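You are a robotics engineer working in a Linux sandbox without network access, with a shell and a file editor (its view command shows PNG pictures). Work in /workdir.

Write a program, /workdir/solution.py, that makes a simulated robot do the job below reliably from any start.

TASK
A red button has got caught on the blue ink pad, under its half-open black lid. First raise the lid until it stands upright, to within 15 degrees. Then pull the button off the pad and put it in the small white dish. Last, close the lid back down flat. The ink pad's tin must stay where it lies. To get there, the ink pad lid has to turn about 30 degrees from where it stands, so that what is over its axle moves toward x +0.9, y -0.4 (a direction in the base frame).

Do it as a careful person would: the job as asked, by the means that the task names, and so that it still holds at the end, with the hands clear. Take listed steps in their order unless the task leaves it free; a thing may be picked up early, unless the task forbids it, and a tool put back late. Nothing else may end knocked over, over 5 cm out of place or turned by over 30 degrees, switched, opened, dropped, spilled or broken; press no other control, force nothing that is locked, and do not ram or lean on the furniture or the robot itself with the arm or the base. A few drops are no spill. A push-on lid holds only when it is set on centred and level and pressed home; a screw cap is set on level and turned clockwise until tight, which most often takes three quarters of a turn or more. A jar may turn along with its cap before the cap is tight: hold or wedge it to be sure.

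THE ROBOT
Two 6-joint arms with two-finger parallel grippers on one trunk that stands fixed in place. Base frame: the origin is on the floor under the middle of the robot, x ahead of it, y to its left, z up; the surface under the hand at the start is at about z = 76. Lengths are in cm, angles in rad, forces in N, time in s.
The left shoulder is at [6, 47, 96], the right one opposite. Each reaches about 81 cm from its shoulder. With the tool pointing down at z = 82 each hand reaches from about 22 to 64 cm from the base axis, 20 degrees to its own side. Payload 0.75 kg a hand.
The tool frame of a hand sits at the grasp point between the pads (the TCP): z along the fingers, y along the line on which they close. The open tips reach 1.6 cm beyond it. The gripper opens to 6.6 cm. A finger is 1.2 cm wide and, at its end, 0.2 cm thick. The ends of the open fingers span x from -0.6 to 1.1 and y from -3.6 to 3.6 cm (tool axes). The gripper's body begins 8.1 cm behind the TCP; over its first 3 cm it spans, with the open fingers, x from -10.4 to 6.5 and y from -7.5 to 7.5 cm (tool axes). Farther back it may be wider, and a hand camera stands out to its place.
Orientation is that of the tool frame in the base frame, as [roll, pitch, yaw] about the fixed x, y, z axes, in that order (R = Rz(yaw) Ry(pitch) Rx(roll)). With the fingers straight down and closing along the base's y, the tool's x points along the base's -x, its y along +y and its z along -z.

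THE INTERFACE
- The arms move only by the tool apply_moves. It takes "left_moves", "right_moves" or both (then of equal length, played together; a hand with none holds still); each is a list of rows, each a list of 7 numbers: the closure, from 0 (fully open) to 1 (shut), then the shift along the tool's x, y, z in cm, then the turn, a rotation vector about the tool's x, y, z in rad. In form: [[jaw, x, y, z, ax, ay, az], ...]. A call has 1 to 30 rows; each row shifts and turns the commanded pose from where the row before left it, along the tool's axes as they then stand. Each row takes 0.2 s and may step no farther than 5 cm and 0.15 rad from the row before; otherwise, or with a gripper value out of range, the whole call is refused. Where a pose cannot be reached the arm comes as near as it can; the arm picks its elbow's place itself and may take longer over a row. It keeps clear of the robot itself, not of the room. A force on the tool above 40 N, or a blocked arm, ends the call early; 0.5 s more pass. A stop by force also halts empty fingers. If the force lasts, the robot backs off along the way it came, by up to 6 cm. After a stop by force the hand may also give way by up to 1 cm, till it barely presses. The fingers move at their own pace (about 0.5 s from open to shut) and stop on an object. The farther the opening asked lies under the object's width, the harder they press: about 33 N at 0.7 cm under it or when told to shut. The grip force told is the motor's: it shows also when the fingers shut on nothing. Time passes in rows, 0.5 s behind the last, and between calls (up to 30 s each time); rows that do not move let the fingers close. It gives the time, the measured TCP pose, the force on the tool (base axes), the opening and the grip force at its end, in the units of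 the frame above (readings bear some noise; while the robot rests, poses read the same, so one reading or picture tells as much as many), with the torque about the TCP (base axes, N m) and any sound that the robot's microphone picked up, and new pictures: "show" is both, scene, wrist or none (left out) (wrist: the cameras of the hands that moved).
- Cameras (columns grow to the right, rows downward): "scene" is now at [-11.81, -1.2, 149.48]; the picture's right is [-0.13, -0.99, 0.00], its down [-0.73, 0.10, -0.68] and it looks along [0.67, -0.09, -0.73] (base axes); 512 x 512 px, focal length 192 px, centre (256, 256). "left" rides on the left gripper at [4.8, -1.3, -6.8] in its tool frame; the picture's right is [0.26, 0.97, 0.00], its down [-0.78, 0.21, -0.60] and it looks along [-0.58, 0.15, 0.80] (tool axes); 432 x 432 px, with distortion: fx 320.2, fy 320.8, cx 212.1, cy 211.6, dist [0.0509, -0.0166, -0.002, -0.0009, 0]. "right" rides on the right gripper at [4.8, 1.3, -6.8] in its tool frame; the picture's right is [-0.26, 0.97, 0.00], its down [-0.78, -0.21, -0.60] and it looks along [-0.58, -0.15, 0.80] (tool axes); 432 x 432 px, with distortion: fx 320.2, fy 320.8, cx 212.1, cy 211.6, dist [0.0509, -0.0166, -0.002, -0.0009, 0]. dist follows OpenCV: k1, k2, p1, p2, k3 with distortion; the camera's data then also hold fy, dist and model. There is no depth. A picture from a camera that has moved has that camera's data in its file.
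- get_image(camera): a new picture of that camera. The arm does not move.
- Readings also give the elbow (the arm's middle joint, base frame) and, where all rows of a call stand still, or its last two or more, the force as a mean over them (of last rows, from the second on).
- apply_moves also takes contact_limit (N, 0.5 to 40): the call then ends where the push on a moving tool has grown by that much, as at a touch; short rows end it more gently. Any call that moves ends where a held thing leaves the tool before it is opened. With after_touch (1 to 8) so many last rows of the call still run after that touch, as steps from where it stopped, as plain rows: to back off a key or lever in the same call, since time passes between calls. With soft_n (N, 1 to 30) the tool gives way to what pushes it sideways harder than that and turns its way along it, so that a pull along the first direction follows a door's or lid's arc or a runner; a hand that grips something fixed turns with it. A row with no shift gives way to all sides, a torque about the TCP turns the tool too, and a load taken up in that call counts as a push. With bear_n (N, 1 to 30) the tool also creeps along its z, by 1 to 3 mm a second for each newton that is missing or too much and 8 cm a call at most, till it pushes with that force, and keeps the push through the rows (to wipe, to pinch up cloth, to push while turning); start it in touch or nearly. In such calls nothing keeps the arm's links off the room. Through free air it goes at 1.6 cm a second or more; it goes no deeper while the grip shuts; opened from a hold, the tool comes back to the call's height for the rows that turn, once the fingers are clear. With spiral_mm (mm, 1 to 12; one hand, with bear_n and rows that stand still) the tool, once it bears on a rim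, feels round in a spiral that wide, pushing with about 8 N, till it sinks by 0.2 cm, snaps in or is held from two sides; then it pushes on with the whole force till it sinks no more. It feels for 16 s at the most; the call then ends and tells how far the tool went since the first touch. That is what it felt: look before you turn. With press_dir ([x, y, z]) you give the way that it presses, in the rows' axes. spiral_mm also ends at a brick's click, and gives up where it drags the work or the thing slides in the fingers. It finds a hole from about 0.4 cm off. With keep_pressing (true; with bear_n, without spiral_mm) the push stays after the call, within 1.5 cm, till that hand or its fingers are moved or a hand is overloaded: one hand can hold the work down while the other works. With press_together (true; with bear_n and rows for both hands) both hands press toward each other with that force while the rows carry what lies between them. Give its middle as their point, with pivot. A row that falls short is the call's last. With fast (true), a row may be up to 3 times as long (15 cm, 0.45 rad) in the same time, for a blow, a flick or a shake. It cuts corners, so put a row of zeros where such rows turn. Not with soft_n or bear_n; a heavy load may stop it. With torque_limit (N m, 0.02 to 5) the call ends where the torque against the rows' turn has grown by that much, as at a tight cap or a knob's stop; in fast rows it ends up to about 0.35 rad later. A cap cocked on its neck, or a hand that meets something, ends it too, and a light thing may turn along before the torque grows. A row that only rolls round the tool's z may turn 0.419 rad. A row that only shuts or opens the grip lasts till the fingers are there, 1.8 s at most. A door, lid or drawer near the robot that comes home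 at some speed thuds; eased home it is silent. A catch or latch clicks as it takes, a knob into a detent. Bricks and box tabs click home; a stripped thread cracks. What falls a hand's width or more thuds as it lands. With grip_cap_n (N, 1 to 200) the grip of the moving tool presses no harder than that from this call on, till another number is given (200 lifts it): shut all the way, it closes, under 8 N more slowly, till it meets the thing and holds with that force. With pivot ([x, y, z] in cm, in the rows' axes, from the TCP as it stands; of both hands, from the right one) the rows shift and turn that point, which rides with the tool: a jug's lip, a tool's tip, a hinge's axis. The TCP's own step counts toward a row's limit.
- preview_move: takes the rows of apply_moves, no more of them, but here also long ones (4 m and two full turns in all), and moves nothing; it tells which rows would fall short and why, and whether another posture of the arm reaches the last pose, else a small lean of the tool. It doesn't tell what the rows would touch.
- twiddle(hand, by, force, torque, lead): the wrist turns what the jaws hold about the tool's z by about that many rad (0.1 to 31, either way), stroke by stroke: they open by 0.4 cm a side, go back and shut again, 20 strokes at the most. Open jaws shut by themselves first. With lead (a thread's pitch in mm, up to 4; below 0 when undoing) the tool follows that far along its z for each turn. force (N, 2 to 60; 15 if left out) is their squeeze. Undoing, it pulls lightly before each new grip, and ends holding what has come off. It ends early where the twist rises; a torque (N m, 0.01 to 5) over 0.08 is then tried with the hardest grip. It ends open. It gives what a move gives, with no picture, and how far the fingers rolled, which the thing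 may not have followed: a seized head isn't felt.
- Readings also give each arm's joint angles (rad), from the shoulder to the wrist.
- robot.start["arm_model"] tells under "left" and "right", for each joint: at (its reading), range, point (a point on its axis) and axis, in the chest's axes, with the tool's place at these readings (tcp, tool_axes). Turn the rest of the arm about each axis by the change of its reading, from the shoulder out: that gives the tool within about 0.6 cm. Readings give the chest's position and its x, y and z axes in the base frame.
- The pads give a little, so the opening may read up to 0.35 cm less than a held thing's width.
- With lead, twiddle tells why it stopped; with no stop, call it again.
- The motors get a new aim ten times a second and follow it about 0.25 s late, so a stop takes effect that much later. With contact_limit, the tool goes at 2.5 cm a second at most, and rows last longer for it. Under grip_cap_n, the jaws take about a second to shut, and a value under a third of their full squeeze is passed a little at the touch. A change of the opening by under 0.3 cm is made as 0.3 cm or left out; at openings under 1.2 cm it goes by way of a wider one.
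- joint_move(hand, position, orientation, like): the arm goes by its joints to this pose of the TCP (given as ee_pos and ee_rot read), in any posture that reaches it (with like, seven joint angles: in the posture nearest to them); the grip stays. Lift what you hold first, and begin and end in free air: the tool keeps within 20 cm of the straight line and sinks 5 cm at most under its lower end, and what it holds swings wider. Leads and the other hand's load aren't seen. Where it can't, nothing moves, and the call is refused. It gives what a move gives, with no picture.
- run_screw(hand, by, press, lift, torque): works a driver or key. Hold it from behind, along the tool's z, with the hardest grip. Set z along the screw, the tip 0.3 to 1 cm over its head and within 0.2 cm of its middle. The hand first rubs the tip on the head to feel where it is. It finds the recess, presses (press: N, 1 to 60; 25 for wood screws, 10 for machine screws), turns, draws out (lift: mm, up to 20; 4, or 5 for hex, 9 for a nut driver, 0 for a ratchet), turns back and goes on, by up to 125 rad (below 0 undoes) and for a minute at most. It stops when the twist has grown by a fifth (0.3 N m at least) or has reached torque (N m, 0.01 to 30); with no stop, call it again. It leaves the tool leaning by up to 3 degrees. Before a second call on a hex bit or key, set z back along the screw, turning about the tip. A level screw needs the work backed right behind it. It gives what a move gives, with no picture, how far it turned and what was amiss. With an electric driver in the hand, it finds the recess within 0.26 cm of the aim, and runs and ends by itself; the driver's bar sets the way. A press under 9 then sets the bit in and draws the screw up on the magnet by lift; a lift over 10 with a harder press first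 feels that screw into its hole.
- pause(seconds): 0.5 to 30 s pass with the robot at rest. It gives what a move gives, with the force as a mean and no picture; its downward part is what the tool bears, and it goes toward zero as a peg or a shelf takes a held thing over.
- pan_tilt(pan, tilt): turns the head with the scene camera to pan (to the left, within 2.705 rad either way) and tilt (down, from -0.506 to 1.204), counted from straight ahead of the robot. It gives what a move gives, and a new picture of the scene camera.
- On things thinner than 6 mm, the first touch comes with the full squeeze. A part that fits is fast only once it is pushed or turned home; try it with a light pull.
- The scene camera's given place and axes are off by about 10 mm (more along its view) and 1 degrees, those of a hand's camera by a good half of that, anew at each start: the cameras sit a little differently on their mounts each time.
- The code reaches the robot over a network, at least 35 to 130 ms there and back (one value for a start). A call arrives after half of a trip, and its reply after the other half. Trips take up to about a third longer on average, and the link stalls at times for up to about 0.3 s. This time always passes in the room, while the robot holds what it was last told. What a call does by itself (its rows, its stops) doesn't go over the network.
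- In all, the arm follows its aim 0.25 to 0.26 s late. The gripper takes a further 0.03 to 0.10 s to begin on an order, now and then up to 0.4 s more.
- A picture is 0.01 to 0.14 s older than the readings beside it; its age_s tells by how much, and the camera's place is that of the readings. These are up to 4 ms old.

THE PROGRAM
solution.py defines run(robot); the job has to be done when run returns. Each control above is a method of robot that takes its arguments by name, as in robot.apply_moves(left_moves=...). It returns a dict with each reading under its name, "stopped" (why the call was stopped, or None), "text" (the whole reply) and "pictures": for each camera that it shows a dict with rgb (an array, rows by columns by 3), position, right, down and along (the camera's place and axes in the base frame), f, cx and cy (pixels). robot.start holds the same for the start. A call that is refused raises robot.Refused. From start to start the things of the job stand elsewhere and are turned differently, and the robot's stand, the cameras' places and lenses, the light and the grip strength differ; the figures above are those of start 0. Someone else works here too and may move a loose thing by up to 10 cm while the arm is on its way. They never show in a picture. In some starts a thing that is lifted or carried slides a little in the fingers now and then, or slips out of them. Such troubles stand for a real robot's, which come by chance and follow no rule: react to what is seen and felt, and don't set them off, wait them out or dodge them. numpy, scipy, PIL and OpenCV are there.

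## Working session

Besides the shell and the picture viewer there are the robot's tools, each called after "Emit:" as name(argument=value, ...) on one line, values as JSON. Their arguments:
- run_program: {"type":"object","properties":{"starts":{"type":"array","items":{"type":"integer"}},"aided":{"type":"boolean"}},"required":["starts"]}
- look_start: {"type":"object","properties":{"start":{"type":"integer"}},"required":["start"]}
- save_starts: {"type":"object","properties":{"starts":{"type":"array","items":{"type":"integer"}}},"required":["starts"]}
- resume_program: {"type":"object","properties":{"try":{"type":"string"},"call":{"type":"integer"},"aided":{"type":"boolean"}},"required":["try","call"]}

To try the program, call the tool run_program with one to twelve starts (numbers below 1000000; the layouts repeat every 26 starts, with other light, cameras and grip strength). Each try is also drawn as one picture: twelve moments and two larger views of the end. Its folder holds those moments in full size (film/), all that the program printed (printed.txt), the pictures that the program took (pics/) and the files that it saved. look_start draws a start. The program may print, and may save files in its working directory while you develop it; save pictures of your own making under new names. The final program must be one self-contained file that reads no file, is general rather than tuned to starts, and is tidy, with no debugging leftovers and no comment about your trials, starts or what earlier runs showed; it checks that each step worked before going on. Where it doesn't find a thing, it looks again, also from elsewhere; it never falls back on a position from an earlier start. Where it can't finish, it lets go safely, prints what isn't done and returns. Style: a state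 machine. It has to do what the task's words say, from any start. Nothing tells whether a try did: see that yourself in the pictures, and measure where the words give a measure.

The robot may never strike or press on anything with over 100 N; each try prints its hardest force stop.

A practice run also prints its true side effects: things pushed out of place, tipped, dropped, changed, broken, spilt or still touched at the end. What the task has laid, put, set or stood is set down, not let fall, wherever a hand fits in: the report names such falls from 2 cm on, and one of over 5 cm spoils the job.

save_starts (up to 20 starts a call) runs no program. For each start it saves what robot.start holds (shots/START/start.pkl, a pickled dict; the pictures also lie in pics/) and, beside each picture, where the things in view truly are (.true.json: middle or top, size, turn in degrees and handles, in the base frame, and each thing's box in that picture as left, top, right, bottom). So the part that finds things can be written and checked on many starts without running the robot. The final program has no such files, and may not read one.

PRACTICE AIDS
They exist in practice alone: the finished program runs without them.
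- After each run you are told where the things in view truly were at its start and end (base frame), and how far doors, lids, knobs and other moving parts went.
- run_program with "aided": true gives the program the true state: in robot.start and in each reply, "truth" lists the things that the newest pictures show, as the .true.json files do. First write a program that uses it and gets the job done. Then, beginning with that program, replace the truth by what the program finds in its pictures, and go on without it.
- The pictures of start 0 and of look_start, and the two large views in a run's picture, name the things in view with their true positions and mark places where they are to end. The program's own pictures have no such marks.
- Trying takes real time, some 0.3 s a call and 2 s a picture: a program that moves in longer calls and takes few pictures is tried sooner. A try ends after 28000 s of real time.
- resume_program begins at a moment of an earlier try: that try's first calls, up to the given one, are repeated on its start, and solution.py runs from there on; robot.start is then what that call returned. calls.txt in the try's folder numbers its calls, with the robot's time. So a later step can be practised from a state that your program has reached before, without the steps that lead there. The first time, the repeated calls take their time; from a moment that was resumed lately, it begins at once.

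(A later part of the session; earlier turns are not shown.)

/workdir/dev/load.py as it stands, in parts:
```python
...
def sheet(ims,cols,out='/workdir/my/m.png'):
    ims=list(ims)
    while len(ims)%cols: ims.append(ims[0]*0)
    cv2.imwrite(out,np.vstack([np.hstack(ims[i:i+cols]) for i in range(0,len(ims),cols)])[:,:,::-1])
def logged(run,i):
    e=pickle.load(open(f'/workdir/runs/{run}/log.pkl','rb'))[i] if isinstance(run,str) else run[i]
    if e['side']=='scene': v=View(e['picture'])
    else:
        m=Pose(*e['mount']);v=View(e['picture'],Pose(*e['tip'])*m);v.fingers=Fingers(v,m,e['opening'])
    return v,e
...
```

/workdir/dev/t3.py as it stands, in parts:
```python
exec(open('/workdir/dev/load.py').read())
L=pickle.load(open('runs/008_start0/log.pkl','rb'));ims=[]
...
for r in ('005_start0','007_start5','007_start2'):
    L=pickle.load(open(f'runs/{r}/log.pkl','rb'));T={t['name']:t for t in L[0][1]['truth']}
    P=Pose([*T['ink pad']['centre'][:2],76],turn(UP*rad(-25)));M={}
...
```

Emit:
run_program(starts=[0,1], aided=true)

```text
start 0: the program ran to its end; ended at 195 s after 108 calls; force stops 0; side effects: none; picture: runs/009_start0/film.png
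truly, at the start (base frame, cm): ink pad lid middle [42.6, -11.0, 80.3], turned to 59.7 degrees (shut 0.0, open 180.0); button middle [38.3, -10.4, 77.4], turned 10.0 degrees; bead dish top [49.5, 6.3, 77.0], turned -90.0 degrees; ink pad middle [40.5, -10.0, 76.6], turned -115.0 degrees; white bead dish middle [49.5, 6.3, 77.8], turned -90.0 degrees; coral floss skein middle [49.5, 31.2, 76.7], turned -92.0 degrees; small findings box lid middle [60.1, -14.9, 78.1], turned 137.0 degrees; teal floss skein middle [51.9, 31.0, 76.7], turned -89.0 degrees
truly, at the end (base frame, cm): ink pad lid middle [40.5, -10.1, 77.4], turned to -0.0 degrees (shut 0.0, open 180.0); button middle [49.3, 6.5, 77.2], turned 76.0 degrees; bead dish top [49.7, 6.5, 77.0], turned -90.0 degrees; coral floss skein middle [49.5, 31.2, 76.7], turned -92.0 degrees; ink pad middle [40.5, -10.1, 76.6], turned -115.0 degrees; teal floss skein middle [51.9, 31.0, 76.7], turned -89.0 degrees; yellow floss skein middle [54.3, 30.8, 76.7], turned -90.0 degrees; floss tray middle [54.5, 31.0, 77.1], turned -90.0 degrees; white bead dish middle [49.7, 6.5, 77.8], turned -90.0 degrees; tailor's chalk middle [56.2, -49.4, 76.3], turned -55.0 degrees; small findings box lid middle [60.1, -14.9, 78.1], turned 137.0 degrees; small findings box middle [60.1, -14.9, 77.3], turned 137.0 degrees
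truly, parts that move: ink pad lid turns from 0 (shut) to 180 (open) degrees: 59.7 at the start, -0 to 93.8 on the way, -0 at the end; seed bead organiser lid turns from 0 (shut) to 180 (open) degrees: -0 at the start, -0 to -0 on the way, -0 at the end; cut bead organiser lid turns from 0 (shut) to 180 (open) degrees: -0 at the start, -0 to -0 on the way, -0 at the end; light box power button slides from 0 (shut) to 2 (open) mm: -0 at the start, -0 to -0 on the way, -0 at the end

start 1: the program ran to its end; ended at 310 s after 217 calls; force stops 1, the hardest at 40 N; side effects: none; picture: runs/009_start1/film.png
truly, at the start (base frame, cm): ink pad lid middle [42.6, -11.0, 80.3], turned to 59.7 degrees (shut 0.0, open 180.0); button middle [39.3, -13.4, 77.4], turned -126.0 degrees; bead dish top [49.5, 6.3, 77.0], turned -90.0 degrees; ink pad middle [40.5, -10.0, 76.6], turned -115.0 degrees; white bead dish middle [49.5, 6.3, 77.8], turned -90.0 degrees; coral floss skein middle [49.5, 31.2, 76.7], turned -92.0 degrees; teal floss skein middle [51.9, 31.0, 76.7], turned -89.0 degrees; small findings box lid middle [60.1, -14.9, 78.1], turned 137.0 degrees
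truly, at the end (base frame, cm): ink pad lid middle [44.8, -11.9, 80.4], turned to 95.8 degrees (shut 0.0, open 180.0); button middle [48.3, 6.4, 77.2], turned -31.0 degrees; bead dish top [49.5, 6.3, 77.0], turned -90.0 degrees; coral floss skein middle [49.5, 31.2, 76.7], turned -92.0 degrees; teal floss skein middle [51.9, 31.0, 76.7], turned -89.0 degrees; ink pad middle [40.6, -9.9, 76.6], turned -115.0 degrees; yellow floss skein middle [54.3, 30.8, 76.7], turned -90.0 degrees; floss tray middle [54.5, 31.0, 77.1], turned -90.0 degrees; white bead dish middle [49.5, 6.3, 77.8], turned -90.0 degrees; tailor's chalk middle [56.2, -49.4, 76.3], turned -55.0 degrees; small findings box lid middle [60.1, -14.9, 78.1], turned 137.0 degrees; small findings box middle [60.1, -14.9, 77.3], turned 137.0 degrees
truly, parts that move: ink pad lid turns from 0 (shut) to 180 (open) degrees: 59.7 at the start, 59.7 to 95.8 on the way, 95.8 at the end; seed bead organiser lid turns from 0 (shut) to 180 (open) degrees: -0 at the start, -0 to -0 on the way, -0 at the end; cut bead organiser lid turns from 0 (shut) to 180 (open) degrees: -0 at the start, -0 to -0 on the way, -0 at the end
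```

```bash
cd /workdir && grep -v "^        [lr] " runs/009_start0/printed.txt | sed -n '14,200p' | grep -v "dish score\|      pad \[" | cut -c1-170 | head -150
```

```text
      button fit 1.0 90 [ 38.58 -11.5   77.29] [-0.69  0.36]
== raise_lid
   ## truth ink pad lid [44.7, -11.9, 80.5] None None 93.6
   ## truth button [38.3, -10.4, 77.4] 11.0 0 None
   ## truth ink pad lid [44.7, -11.9, 80.5] None None 93.7
    pic 4 call 18 right t None
      pad fit 0.9 300 [-0.25 -0.02 -0.17] [ 0.12 -0.57 -0.06 92.48]
== raise_lid
== find_dish
    pic 5 call 20 scene t 39.2
      dish [51.16  5.49 79.1 ]
== grasp
      option left 0.52 0.16 (-41, 27, np.float64(4.8218658035699296))
      option right 0.0 0.63 (-26, 0, np.float64(2.7936660635037134))
    pic 6 call 22 right t None
      pad fit 0.91 227 [0.07 0.   0.  ] [-0.    0.23 -0.22 92.45]
      button fit 1.0 90 [ 38.77 -11.52  77.22] [-0.66  0.41]
    pic 7 call 26 right t None
      pad fit 0.86 208 [ 0.26 -0.27 -0.05] [ 0.1  -0.21  0.05 92.57]
      button fit 1.0 90 [ 38.52 -11.11  77.4 ] [-0.91  1.04]
    pic 8 call 28 right t None
      pad fit 0.95 161 [-0.02  0.02  0.  ] [-0.09 -0.05  0.05 92.57]
      button fit 1.0 90 [ 38.53 -11.14  77.35] [-0.6   1.05]
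        sink 0.15 -> 0.18 at [ 38.55 -11.01  77.35] to 76.67
        sink 0.15 -> 0.01 at [ 38.56 -11.01  77.34] to 76.67
    pic 9 call 32 right t None
      pad fit 0.92 140 [ 0.02  0.   -0.  ] [-0.21  0.13  0.   92.56]
      button fit 1.0 90 [ 38.57 -11.14  77.28] [-2.07  1.35]
      LOW right lean 0.0 touch [ 38.51 -11.12  77.27] tip [ 38.56 -11.01  77.33] button in tip frame [-0.06 -0.11  0.05]
   ## truth ink pad lid [44.7, -12.0, 80.5] None None 93.8
   ## truth button [38.3, -10.5, 77.4] 11.0 0 None
   ## truth ink pad [40.5, -10.1, 76.6] -115.0 0 None
   ## truth button [38.4, -10.4, 77.4] 11.0 0 None
      gripped 2.09 [ 38.54 -10.97  77.38]
   ## truth button [38.4, -10.3, 80.7] 10.0 1 None
== carry
      route 0 [4.  3.6 3.2 2.8 2.3 2.  1.8 2.9 2.1 1.5 1.3 1.3]
   ## truth button [49.0, 4.2, 81.0] 90.0 33 None
    pic 10 call 37 right t None
      dish fit 0.43 20 [58.84  5.26 79.03] [-0.04 -0.27] plain 0.8587134647808804
      dish fit 0.52 13 [41.96  9.05 79.29] [-0.37  0.3 ] plain 0.0
      dish fit 0.32 12 [53.12 13.74 78.91] [-0.38  0.48] plain 0.0
      dish fit 0.16 10 [50.7   5.61 79.17] [0.15 0.02] plain 0.5687927594204493
   ## truth button [47.3, 2.4, 85.5] 90.0 33 None
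    pic 11 call 39 right t None
      dish fit 0.57 17 [41.66 11.91 79.13] [-0.36  0.12] plain 1.0
      dish fit 0.38 15 [63.01  5.78 79.62] [-0.04  0.71] plain 0.0
      dish fit 0.42 10 [45.39 -2.02 78.98] [ 0.21 -0.04] plain 0.0
      dish fit 0.25 21 [50.36  5.43 79.35] [-0.13 -0.87] plain 0.8385916522717439
== find_dish
      route 0 [ 4.2  3.7  2.9  3.   3.3  3.6  4.2  6.6  9.   9.2 10.2 11.9]
   ## truth button [27.3, -28.4, 81.6] 70.0 3 None
   ## truth button [26.3, -30.0, 81.4] 69.0 1 None
    pic 12 call 42 scene t 79.2
      dish [51.15  6.05 79.1 ]
== carry
      route 0 [12.1 10.1  8.8  7.8  5.1  3.   2.5  2.2  1.8  1.6  1.4  0.9]
   ## truth button [46.8, 1.3, 79.9] 79.0 31 None
   ## truth button [48.9, 4.5, 79.9] 81.0 34 None
   ## truth white bead dish [49.6, 6.4, 77.8] -90.0 0 None
    pic 13 call 45 right t None
      dish fit 0.39 20 [56.58  4.36 78.98] [ 0.12 -0.09] plain 0.6136828063395483
      dish fit 0.31 12 [52.77 13.26 78.41] [-0.65  0.58] plain 0.0
      dish fit 0.3 7 [41.36  7.23 79.36] [0.62 0.06] plain 0.0
      dish fit 0.15 8 [50.76  5.88 79.23] [0.78 0.33] plain 0.5381128175029546
   ## truth button [47.5, 3.0, 85.6] 81.0 36 None
    pic 14 call 47 right t None
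      dish fit 0.82 59 [50.03  5.62 78.66] [0.31 0.88] plain 0.9615931884639345
== set_down
   ## truth button [49.6, 6.3, 80.5] 81.0 36 None
   ## truth button [49.5, 6.3, 78.2] 81.0 36 None
   ## truth button [49.5, 6.2, 77.8] 81.0 36 None
        sink 0.15 -> 0.33 at [49.99  5.54 77.33] to 77.21
        sink 0.11 -> -0.01 at [50.02  5.57 77.34] to 77.21
   ## truth button [49.6, 6.3, 77.2] 76.0 0 None
== find_button
    pic 15 call 58 right t None
      button fit 1.0 90 [50.72  6.02 76.03] [-0.41  0.23]
      dish fit 0.84 76 [50.07  5.52 78.69] [0.27 0.91] plain 0.8481402897680734
== grasp
      option left 0.16 0.1 (-42, 9, np.float64(5.651509491841157))
      option right 0.63 0.58 (50, 36, np.float64(2.286088100328885))
    pic 16 call 62 left t None
      button fit 1.0 90 [49.55  5.88 76.8 ] [-0.99  0.03]
    pic 17 call 67 left t None
      button fit 1.0 90 [49.54  6.25 76.94] [-1.1   0.08]
    pic 18 call 69 left t None
      button fit 1.0 90 [49.61  6.32 76.93] [-1.7   0.37]
        sink 0.15 -> 0.15 at [49.7   6.25 77.34] to 76.31
        sink 0.15 -> 0.15 at [49.72  6.29 77.19] to 76.31
        sink 0.15 -> 0.06 at [49.7   6.25 77.13] to 76.31
        sink 0.15 -> 0.11 at [49.75  6.25 77.02] to 76.31
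        sink 0.15 -> 0.01 at [49.76  6.23 77.01] to 76.31
    pic 19 call 76 left t None
      button fit 1.0 90 [49.63  6.33 76.89] [-1.83  0.15]
      LOW left lean 9.0 touch [49.61  6.32 76.91] tip [49.76  6.23 77.01] button in tip frame [ 0.18 -0.01  0.09]
   ## truth button [49.6, 6.4, 77.2] 76.0 0 None
   ## truth white bead dish [49.7, 6.5, 77.8] -90.0 0 None
   ## truth button [49.6, 6.2, 77.3] 77.0 0 None
      gripped 2.05 [49.84  6.03 77.31]
   ## truth button [49.7, 6.3, 80.5] 77.0 1 None
== carry
      route 0 [8.4 8.4 8.5 8.5 8.5 8.6 8.6 8.6 8.7 8.7 8.8 8.8]
   ## truth button [48.0, 7.5, 80.4] 76.0 1 None
    pic 20 call 81 left t None
      dish fit 1.0 60 [49.52  6.47 79.04] [-0.88  0.88] plain 0.8238583833129642
== set_down
   ## truth button [49.6, 6.8, 80.8] 76.0 1 None
   ## truth button [49.2, 6.6, 77.6] 76.0 1 None
   ## truth button [49.2, 6.6, 77.5] 76.0 0 None
        sink 0.15 -> 0.08 at [49.47  6.37 77.43] to 76.94
   ## truth button [49.2, 6.6, 77.3] 76.0 1 None
        sink 0.15 -> 0.21 at [49.43  6.39 77.22] to 76.94
   ## truth button [49.2, 6.6, 77.2] 76.0 0 None
        sink 0.15 -> 0.09 at [49.42  6.4  77.13] to 76.94
   ## truth button [49.3, 6.5, 77.2] 76.0 0 None
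        sink 0.15 -> 0.02 at [49.48  6.33 77.11] to 76.94
== find_button
    pic 21 call 94 left t None
      button fit 1.0 90 [49.2   6.1  76.89] [-0.42  0.56]
      dish fit 0.97 87 [49.41  6.26 79.11] [-0.49  0.66] plain 0.8231826505538383
== close_lid
    pic 22 call 97 right t None
      pad fit 0.91 301 [-0.33  0.31  0.  ] [ 0.3  -0.08 -0.03 92.58]
   !! call 102 heard: thud
   ## truth ink pad lid [40.5, -10.1, 77.4] None None -0.0
== close_lid
    pic 23 call 107 right t None
      pad fit 0.99 143 [0.14 0.06 0.05] [-0.11  0.21 -0.16  0.53]
== withdraw
Done.
                                                                                                                                                                          
```

```bash
cd /workdir && grep -v "^        [lr] " runs/009_start1/printed.txt | sed -n '24,200p' | grep -v "dish score\|      pad \[" | cut -c1-170 | head -75
```

```text
      dish [49.75  6.71 79.1 ]
== grasp
      option left 0.63 0.1 (-55, 30, np.float64(1.9968667232725408))
      option right 0.04 0.52 (-25, 0, np.float64(0.957390930164271))
    pic 6 call 22 right t None
      pad fit 0.91 233 [ 0.09 -0.05  0.03] [ 0.31  0.1  -0.22 94.4 ]
      button fit 1.0 90 [ 39.49 -12.87  77.19] [-0.53  0.29]
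    pic 7 call 26 right t None
      pad fit 0.8 132 [ 0.08  0.03 -0.07] [ 0.34 -0.21  0.06 94.83]
      button fit 1.0 90 [ 39.24 -12.87  77.31] [-0.6   0.24]
    pic 8 call 28 right t None
      pad fit 0.85 96 [ 0.24 -0.05 -0.25] [ 0.23 -0.01 -0.21 94.78]
      button fit 1.0 90 [ 39.2  -12.87  77.03] [-0.45  0.49]
        sink 0.15 -> 0.10 at [ 39.09 -12.65  77.49] to 76.67
        sink 0.15 -> 0.15 at [ 39.11 -12.63  77.34] to 76.67
        sink 0.15 -> 0.14 at [ 39.15 -12.53  77.2 ] to 76.67
        sink 0.15 -> 0.08 at [ 39.16 -12.52  77.12] to 76.67
        sink 0.15 -> 0.11 at [ 39.17 -12.5   77.01] to 76.67
   ## truth ink pad lid [44.8, -12.0, 80.4] None None 95.8
        sink 0.15 -> -0.00 at [ 39.18 -12.49  77.01] to 76.67
    pic 9 call 36 right t None
      pad fit 0.87 87 [ 0.24 -0.12 -0.23] [ 0.14 -0.06 -0.11 94.67]
      button fit 0.93 84 [ 39.19 -12.85  76.86] [-0.63  0.68]
      LOW right lean 0.0 touch [ 39.06 -12.79  77.27] tip [ 39.18 -12.49  76.78] button in tip frame [-0.16 -0.32 -0.08]
   ## truth ink pad lid [44.8, -11.9, 80.4] None None 95.8
   ## truth button [39.4, -13.3, 77.4] -126.0 0 None
   ## truth ink pad [40.6, -9.9, 76.6] -115.0 0 None
   ## truth button [39.4, -13.1, 77.4] -128.0 0 None
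      gripped 2.07 [ 39.08 -12.5   76.83]
   ## truth button [39.3, -13.2, 81.1] -128.0 0 None
== carry
      route 0 [1.9 1.8 1.5 1.3 1.1 0.9 0.8 1.5 2.1 1.6 1.3 2. ]
      route 1 [1.9 2.4 2.9 3.4 3.9 4.3 4.8 5.3 5.8 3.9 3.9 4.  4.  3.9 3.8 5.2 4.5 3.8 3.2 2.9 2.9 1.8 1.3 2. ]
   ## truth button [34.3, -11.0, 81.2] -128.0 1 None
   ## truth button [48.6, 4.2, 80.9] -53.0 29 None
    pic 10 call 42 right t None
      dish fit 0.68 40 [49.07  7.19 79.01] [-0.37  1.16] plain 0.7552620619496456
      dish fit 0.53 18 [56.88  8.03 78.97] [-0.64  0.4 ] plain 0.8111152673100932
      dish fit 0.0 0 [51.75 17.91 79.1 ] [0. 0.] plain 0.0
      dish fit 0.0 0 [41.38 11.17 79.34] [ 0.13 -0.19] plain 0.0
   ## truth button [46.8, 2.2, 85.1] -53.0 29 None
    pic 11 call 44 right t None
      dish fit 0.79 23 [60.86  9.5  79.02] [-0.67  0.73] plain 0.6568955543274897
      dish fit 0.52 36 [49.1   7.28 79.25] [ 0.06 -1.59] plain 0.8687030282277035
      dish fit 0.38 8 [40.61 13.46 79.2 ] [ 0.3 -0.1] plain 0.0
      dish fit 0.0 0 [49.75 17.11 79.1 ] [0. 0.] plain 0.0
== find_dish
      route 0 [ 4.8  3.5  2.9  3.1  3.3  3.5  4.5  7.2  9.   9.4 10.7 12.6]
   ## truth button [27.3, -29.4, 81.9] -64.0 3 None
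   ## truth button [26.2, -31.1, 81.7] -64.0 2 None
    pic 12 call 47 scene t 83.8
   ## truth button [26.2, -31.2, 81.7] -64.0 1 None
      dish [49.05  7.07 79.1 ]
== carry
      route 0 [13.1 10.9  9.2  8.4  5.9  3.4  2.7  2.4  2.1  2.2  1.9  1.9]
   !! call 48 stopped in row 30 (right hand): the held thing left the tool; the commanded pose is now the measured one
   ## truth button [45.5, 0.6, 76.2] -63.0 0 None
carry: the right hand was stopped: stopped in row 30 (right hand): the held thing left the tool; the commanded pose is now the measured one
== recover
== find_button
    pic 13 call 53 right t None
      button fit 1.0 90 [44.75  1.4  76.61] [ 0.45 -0.03]
== grasp
      option left 0.52 0.05 (25, 15, np.float64(1.126624154806552))
      option right 0.16 0.52 (51, 9, np.float64(1.1679727374135822))
    pic 14 call 55 right t None
      button fit 1.0 90 [45.09  1.14 76.51] [ 0.34 -0.22]
    pic 15 call 59 right t None
      button fit 1.0 90 [45.2   1.22 75.97] [ 0.54 -0.1 ]
    pic 16 call 61 right t None
      button fit 1.0 90 [45.2   1.16 75.89] [ 0.86 -0.35]
        sink 0.15 -> 0.32 at [45.22  1.27 76.12] to 75.27
        sink 0.15 -> 0.10 at [45.18  1.25 76.02] to 75.27
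        sink 0.15 -> 0.00 at [45.18  1.26 76.02] to 75.27
    pic 17 call 66 right t None
```

```bash
cd /workdir && grep -n "^==\|!!" runs/009_start1/printed.txt | tr '\n' ' ' | cut -c1-1500; cat > dev/t4.py <<'E'
exec(open('/workdir/dev/load.py').read())
ims=[]
for r,idx in (('009_start0',(10,11,13,14,15,20)),('009_start1',(8,10,11,18,19,20))):
    L=pickle.load(open(f'runs/{r}/log.pkl','rb'))
    for i in idx:
        v,e=logged(L,i);im=e['picture']['rgb'].copy();cv2.putText(im,f'{r[-1]}:{i}',(5,425),0,.6,(255,0,0),2);ims.append(cv2.resize(im,(432,432)))
sheet(ims,4)
E
python3 dev/t4.py
```

```text
1:== calibrate 12:== find_pad 19:== raise_lid 30:== raise_lid 31:== find_dish 36:== grasp 75:== carry 100:== find_dish 109:== carry 111:   !! call 48 stopped in row 30 (right hand): the held thing left the tool; the commanded pose is now the measured one 114:== recover 116:== find_button 120:== grasp 141:== recover 142:   !! call 70 stopped in row 4 (right hand): the force on the tool passed its limit at 40 N (the readings are from after the stop); the commanded pose is now the measured one 144:== recover 146:== find_button 152:== grasp 175:== recover 177:== find_button 185:== grasp 207:== recover 209:== find_button 214:== grasp 240:== carry 259:== set_down 260:   !! call 143 stopped in row 3 (right hand): the held thing left the tool; the commanded pose is now the measured one 263:== recover 265:== find_button 270:== grasp 298:== recover 300:== find_button 305:== grasp 328:== recover 331:== find_button 336:== grasp 360:== carry 362:   !! call 215 stopped in row 8 (left hand): the held thing left the tool; the commanded pose is now the measured one 365:== give_up 
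```

View /workdir/my/m.png

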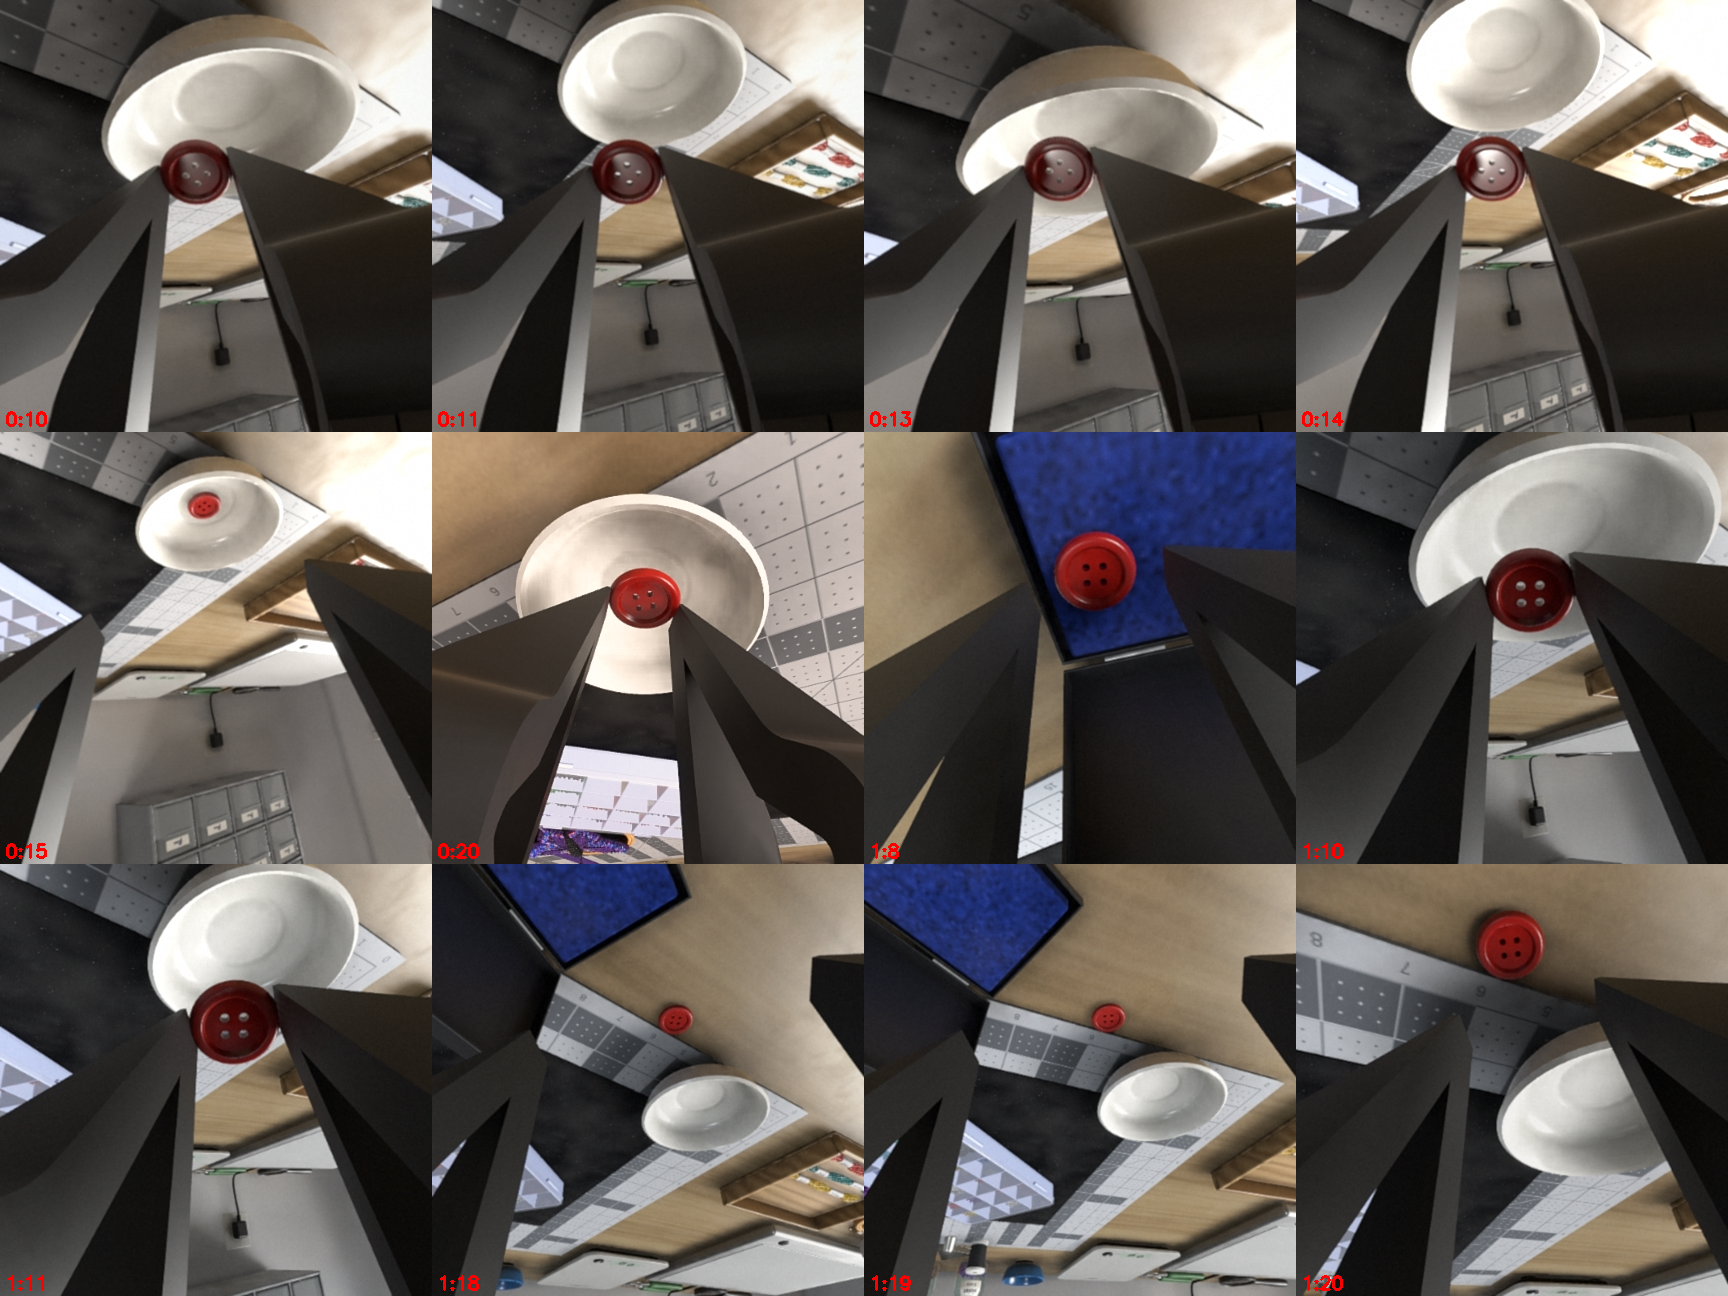

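```bash
cd /workdir && sed -n '136,145p;165,176p;196,207p;226,365p' runs/009_start1/printed.txt | grep -v "dish score\|dish fit\|option\|    pic" | awk '/^        [lr] /{sub(/ lag.*open/," open")}1' | cut -c1-150 | grep -v " at \[.* 8[5-9]\.[0-9]* *\] err\| at \[.* 9[0-9]\.[0-9]* *\] err"
```

```text
        sink 0.15 -> 0.00 at [45.18  1.26 76.02] to 75.27
      button fit 1.0 90 [45.21  1.22 75.79] [ 1.87 -1.26]
      LOW right lean 9.0 touch [45.2   1.16 75.87] tip [45.18  1.26 76.02] button in tip frame [ 0.05 -0.06  0.22]
      gripped 0.0 [45.25  1.32 76.46]
== recover
   !! call 70 stopped in row 4 (right hand): the force on the tool passed its limit at 40 N (the readings are from after the stop); the commanded pose
recover: the right hand was stopped: stopped in row 4 (right hand): the force on the tool passed its limit at 40 N (the readings are from after the st
== recover
      button fit 1.0 90 [45.16  1.26 75.92] [ 0.86 -0.76]
        r  2 at [45.1   1.32 76.55] err [-0.06  0.06  0.11] [0.2 0.1 0.1] open 3.19
        sink 0.15 -> 0.33 at [45.05  1.26 76.22] to 75.34
        sink 0.15 -> 0.27 at [44.99  1.19 75.95] to 75.34
        sink 0.15 -> 0.01 at [45.    1.2  75.94] to 75.34
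      button fit 1.0 90 [45.21  1.3  75.84] [ 2.46 -1.66]
      LOW right lean 12.0 touch [45.16  1.26 75.94] tip [45.    1.2  75.94] button in tip frame [-0.21 -0.04  0.15]
   ## truth button [45.6, 0.6, 76.2] -63.0 0 None
      gripped 0.0 [45.07  1.3  76.44]
== recover
        r  7 at [45.34  1.65 77.49] err [0.14 0.35 0.47] [ 0.6 -0.3  0.2] open 3.19
        r  2 at [45.13  1.2  76.82] err [-0.07 -0.1  -0.2 ] [-0.1  0.2 -0.1] open 3.19
      button fit 1.0 90 [45.2   1.26 75.92] [ 1.14 -0.64]
        r  2 at [45.26  1.29 76.51] err [0.06 0.03 0.07] [ 0.1 -0.1 -0.1] open 3.19
        sink 0.15 -> 0.14 at [45.22  1.29 76.37] to 75.34
        sink 0.15 -> 0.04 at [45.25  1.31 76.33] to 75.34
      button fit 1.0 90 [45.24  1.28 75.86] [ 2.9  -0.84]
      LOW right lean 12.0 touch [45.2   1.26 75.94] tip [45.25  1.31 76.33] button in tip frame [ 0.12 -0.02  0.46]
      gripped 0.0 [45.34  1.37 76.42]
== recover
      button fit 1.0 90 [45.22  1.28 75.94] [ 1.25 -0.21]
        r  2 at [45.23  1.27 76.51] err [ 0.01 -0.01  0.06] [ 0.1 -0.1 -0. ] open 3.23
        sink 0.15 -> 0.24 at [45.14  1.2  76.27] to 75.35
        sink 0.15 -> 0.20 at [45.13  1.16 76.07] to 75.35
        sink 0.15 -> 0.11 at [45.1   1.11 75.96] to 75.35
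        sink 0.15 -> 0.01 at [45.1   1.12 75.95] to 75.35
      button fit 0.98 88 [45.26  1.29 75.79] [ 2.91 -1.91]
      LOW right lean 12.0 touch [45.22  1.28 75.95] tip [45.1   1.12 75.95] button in tip frame [-0.19  0.05  0.2 ]
   ## truth button [45.5, 0.4, 76.5] -66.0 2 None
      gripped 2.07 [45.14  1.05 76.3 ]
   ## truth button [45.4, 0.4, 80.8] -66.0 1 None
        r 12 at [45.11  1.07 80.55] err [-0.02  0.02 -0.15] [-0.3  0.3 -0. ] open 2.07
== carry
      route 0 [2.  1.6 1.5 1.5 1.4 1.3 1.2 1.2 1.2 1.2 1.3 2. ]
   ## truth button [48.0, 4.4, 80.8] -51.0 19 None
        r  8 at [47.42  5.13 80.72] err [-0.14 -0.13  0.02] [-0.3  0.2 -0. ] open 2.07
   ## truth button [46.5, 2.6, 85.3] -51.0 19 None
== set_down
   !! call 143 stopped in row 3 (right hand): the held thing left the tool; the commanded pose is now the measured one
   ## truth button [44.3, -0.3, 76.2] -24.0 180 None
set_down: the right hand was stopped: stopped in row 3 (right hand): the held thing left the tool; the commanded pose is now the measured one
== recover
== find_button
      button fit 1.0 90 [43.56  0.7  76.28] [0.79 0.44]
== grasp
      button fit 1.0 90 [43.09 -0.69 76.95] [-1.52  0.58]
        l  4 at [43.04 -0.81 79.92] err [-0.06 -0.11 -0.03] [-0.1  0.4 -0.1] open 3.19
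      button fit 1.0 90 [43.72 -0.59 76.47] [-1.62  1.61]
        l  7 at [43.93 -0.82 77.89] err [ 0.21 -0.23  0.43] [-0.7 -0.7  0.2] open 3.19
        l  2 at [43.75 -0.73 77.54] err [ 0.03 -0.15  0.07] [-0.2 -0.1 -0.4] open 3.19
      button fit 1.0 90 [43.88 -0.5  76.35] [-1.87  2.1 ]
        l  3 at [43.84 -0.48 76.58] err [-0.03  0.02 -0.22] [-0.1 -0.  -0.2] open 3.19
        sink 0.15 -> 0.07 at [43.85 -0.5  76.51] to 75.69
        sink 0.15 -> 0.17 at [43.84 -0.43 76.34] to 75.69
        sink 0.15 -> 0.07 at [43.84 -0.47 76.27] to 75.69
        sink 0.15 -> 0.00 at [43.85 -0.48 76.27] to 75.69
      button fit 1.0 90 [43.95 -0.45 76.3 ] [-2.6   2.53]
      LOW left lean 6.0 touch [43.88 -0.5  76.29] tip [43.85 -0.48 76.27] button in tip frame [-0.06  0.08 -0.03]
   ## truth button [44.5, -0.4, 76.2] -13.0 180 None
      gripped 0.0 [43.84 -0.61 76.81]
== recover
== find_button
      button fit 1.0 90 [43.5  -0.82 76.86] [-1.38  0.52]
== grasp
      button fit 1.0 90 [43.48 -0.72 77.07] [-1.3   0.75]
        l  4 at [43.47 -0.68 79.99] err [-0.01  0.05 -0.08] [0.2 0.1 0.2] open 3.23
      button fit 1.0 90 [44.04 -0.66 76.53] [-1.62  1.51]
        l  7 at [44.33 -1.09 77.97] err [ 0.3  -0.43  0.44] [-0.9 -0.6 -0.3] open 3.23
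        l  2 at [43.88 -0.37 77.27] err [-0.15  0.29 -0.25] [0.7 0.4 0.4] open 3.23
        l  2 at [44.04 -0.7  77.7 ] err [ 0.   -0.04  0.17] [-0.   0.  -0.1] open 3.23
      button fit 1.0 90 [44.16 -0.56 76.46] [-2.37  1.77]
        l  3 at [44.1  -0.54 76.77] err [-0.06  0.02 -0.17] [-0.2 -0.1 -0. ] open 3.23
        sink 0.15 -> 0.29 at [44.04 -0.47 76.48] to 75.84
        sink 0.15 -> 0.03 at [44.04 -0.46 76.45] to 75.84
      button fit 1.0 90 [44.23 -0.53 76.42] [-2.56  1.19]
      LOW left lean 9.0 touch [44.16 -0.56 76.44] tip [44.04 -0.46 76.45] button in tip frame [-0.16  0.11  0.06]
   ## truth button [45.1, -0.3, 76.3] 4.0 172 None
      gripped 0.0 [44.15 -0.47 76.6 ]
== recover
   ## truth button [45.5, 0.0, 76.2] 3.0 180 None
== find_button
      button fit 1.0 90 [44.61 -0.31 76.97] [-1.51  0.18]
== grasp
      button fit 1.0 90 [44.3  -0.44 76.89] [-1.23  0.65]
        l  4 at [44.26 -0.6  80.14] err [-0.05 -0.16  0.25] [-0.5 -0.3 -0.2] open 3.19
      button fit 1.0 90 [45.01 -0.28 76.44] [-1.48  1.16]
        l  8 at [45.11 -0.15 77.39] err [ 0.1   0.13 -0.05] [ 0.1 -0.   0.2] open 3.19
      button fit 1.0 90 [45.18 -0.13 76.39] [-2.32  1.38]
        l  2 at [45.09 -0.09 76.7 ] err [-0.09  0.04 -0.17] [0.2 0.1 0.2] open 3.19
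        sink 0.15 -> 0.18 at [45.11 -0.08 76.52] to 75.77
        sink 0.15 -> 0.18 at [45.1  -0.06 76.34] to 75.77
        sink 0.15 -> 0.04 at [45.11 -0.06 76.3 ] to 75.77
      button fit 1.0 90 [45.24 -0.1  76.31] [-2.7   1.69]
      LOW left lean 9.0 touch [45.18 -0.13 76.37] tip [45.11 -0.06 76.3 ] button in tip frame [-0.12  0.04  0.01]
   ## truth button [45.6, -0.1, 76.5] 2.0 177 None
      gripped 2.07 [45.24 -0.23 76.62]
   ## truth button [45.8, -0.2, 80.3] -9.0 176 None
        l 11 at [45.27 -0.18 80.52] err [ 0.02  0.05 -0.18] [0.3 0.4 0.2] open 2.07
== carry
      route 0 [2.3 1.7 1.5 1.5 1.5 1.6 1.6 1.6 7.8 8.1 8.4 8.7]
   !! call 215 stopped in row 8 (left hand): the held thing left the tool; the commanded pose is now the measured one
   ## truth button [48.3, 6.4, 77.2] -31.0 180 None
carry: the left hand was stopped: stopped in row 8 (left hand): the held thing left the tool; the commanded pose is now the measured one
== give_up
```

```bash
cd /workdir && sed -n '63,70p' runs/009_start1/calls.txt | cut -c1-420; cat > solution.py <<'E'
import numpy as np
def run(robot):
    s=robot.start;side='right'
    def show(tag,r): print(tag,r[side+'_ee_pos'],r[side+'_ee_rot'],'w',r[side+'_gripper_width'],'ff',r[side+'_finger_force'],'F',r[side+'_ft_force'],[(t['centre'],t.get('tilt')) for t in r.get('truth',[]) if t['name']=='button'],r.get('stopped'))
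    show('start',s)
    for w in (2.8,2.4,2.05,1.7,1.3,0,0):
        show(w,robot.apply_moves(right_moves=[[1-w/6.6,0,0,0,0,0,0]]*2,grip_cap_n=20))
    show('lift',robot.apply_moves(right_moves=[[1,0,0,-.5,0,0,0]]*8))
E
```

```text
63 110.4 s apply_moves
64 111.4 s apply_moves
65 112.5 s apply_moves
66 112.5 s get_image
67 114.0 s apply_moves
68 115.8 s apply_moves
69 117.2 s apply_moves
70 118.4 s apply_moves
```

Emit:
resume_program(try="009_start1", call=66, aided=true)

```text
start 1: the program ran to its end; ended at 122 s after 8 calls; force stops 0; side effects: button red is still touched; picture: runs/010_start1/film.png
truly, at the start (base frame, cm): ink pad lid middle [42.6, -11.0, 80.3], turned to 59.7 degrees (shut 0.0, open 180.0); button middle [39.3, -13.4, 77.4], turned -126.0 degrees; bead dish top [49.5, 6.3, 77.0], turned -90.0 degrees; ink pad middle [40.5, -10.0, 76.6], turned -115.0 degrees; white bead dish middle [49.5, 6.3, 77.8], turned -90.0 degrees; coral floss skein middle [49.5, 31.2, 76.7], turned -92.0 degrees; teal floss skein middle [51.9, 31.0, 76.7], turned -89.0 degrees; small findings box lid middle [60.1, -14.9, 78.1], turned 137.0 degrees
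truly, at the end (base frame, cm): ink pad lid middle [44.8, -11.9, 80.4], turned to 95.8 degrees (shut 0.0, open 180.0); button middle [44.5, -0.5, 77.2], turned -52.0 degrees; bead dish top [49.5, 6.3, 77.0], turned -90.0 degrees; white bead dish middle [49.5, 6.3, 77.8], turned -90.0 degrees; ink pad middle [40.6, -9.9, 76.6], turned -115.0 degrees; seed bead organiser lid middle [67.8, -6.0, 78.6], turned to -0.0 degrees (shut 0.0, open 180.0); seed bead organiser middle [67.9, -6.0, 77.5], turned 47.0 degrees; black felt sheet middle [67.4, -14.8, 76.4], turned -90.0 degrees; magenta floss skein middle [72.1, -11.4, 77.2], turned -90.0 degrees; grid mat middle [70.8, -15.0, 76.1], turned -90.0 degrees; lilac floss skein middle [72.9, -12.5, 77.4], turned -91.0 degrees; coral floss skein middle [49.5, 31.2, 76.7], turned -92.0 degrees; teal floss skein middle [51.9, 31.0, 76.7], turned -89.0 degrees; yellow floss skein middle [54.3, 30.8, 76.7], turned -90.0 degrees; floss tray middle [54.5, 31.0, 77.1], turned -90.0 degrees; purple felt offcut middle [76.6, -7.5, 76.5], turned -90.0 degrees
truly, parts that move: ink pad lid turns from 0 (shut) to 180 (open) degrees: 59.7 at the start, 59.7 to 95.8 on the way, 95.8 at the end; seed bead organiser lid turns from 0 (shut) to 180 (open) degrees: -0 at the start, -0 to -0 on the way, -0 at the end; cut bead organiser lid turns from 0 (shut) to 180 (open) degrees: -0 at the start, -0 to -0 on the way, -0 at the end
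start [45.22, 1.38, 77.97] [-3.107, 0.174, -2.243] w 3.19 ff 0.0 F [-6.2, -8.0, 9.0] [([45.5, 0.6, 76.2], 0)] None
2.8 [45.26, 1.35, 77.94] [-3.105, 0.173, -2.244] w 2.82 ff 0.0 F [-21.3, -27.8, 7.8] [([45.5, 0.6, 76.2], 0)] None
2.4 [45.28, 1.32, 77.9] [-3.103, 0.173, -2.243] w 2.42 ff 0.5 F [-9.4, -13.1, 6.0] [([45.5, 0.6, 76.2], 0)] None
2.05 [45.29, 1.32, 77.88] [-3.101, 0.173, -2.241] w 2.11 ff 2.6 F [-11.7, -16.1, 5.6] [([45.4, 0.4, 76.2], 2)] None
1.7 [45.33, 1.46, 77.87] [-3.102, 0.18, -2.241] w 2.07 ff 17.6 F [17.7, 21.8, 8.8] [([45.4, 0.5, 76.2], 2)] None
1.3 [45.33, 1.46, 77.87] [-3.102, 0.182, -2.241] w 2.07 ff 16.6 F [15.5, 19.2, 9.5] [([45.4, 0.5, 76.2], 2)] None
0 [45.32, 1.47, 77.87] [-3.102, 0.182, -2.241] w 2.07 ff 17.3 F [15.3, 17.8, 7.6] [([45.4, 0.5, 76.2], 2)] None
0 [45.32, 1.47, 77.87] [-3.102, 0.182, -2.241] w 2.07 ff 17.6 F [13.5, 16.2, 7.8] [([45.4, 0.6, 76.2], 2)] None
lift [44.46, 0.47, 78.89] [-3.103, 0.142, -2.241] w 2.07 ff 17.1 F [22.6, 26.1, -6.6] [([44.5, -0.5, 77.2], 3)] None
```

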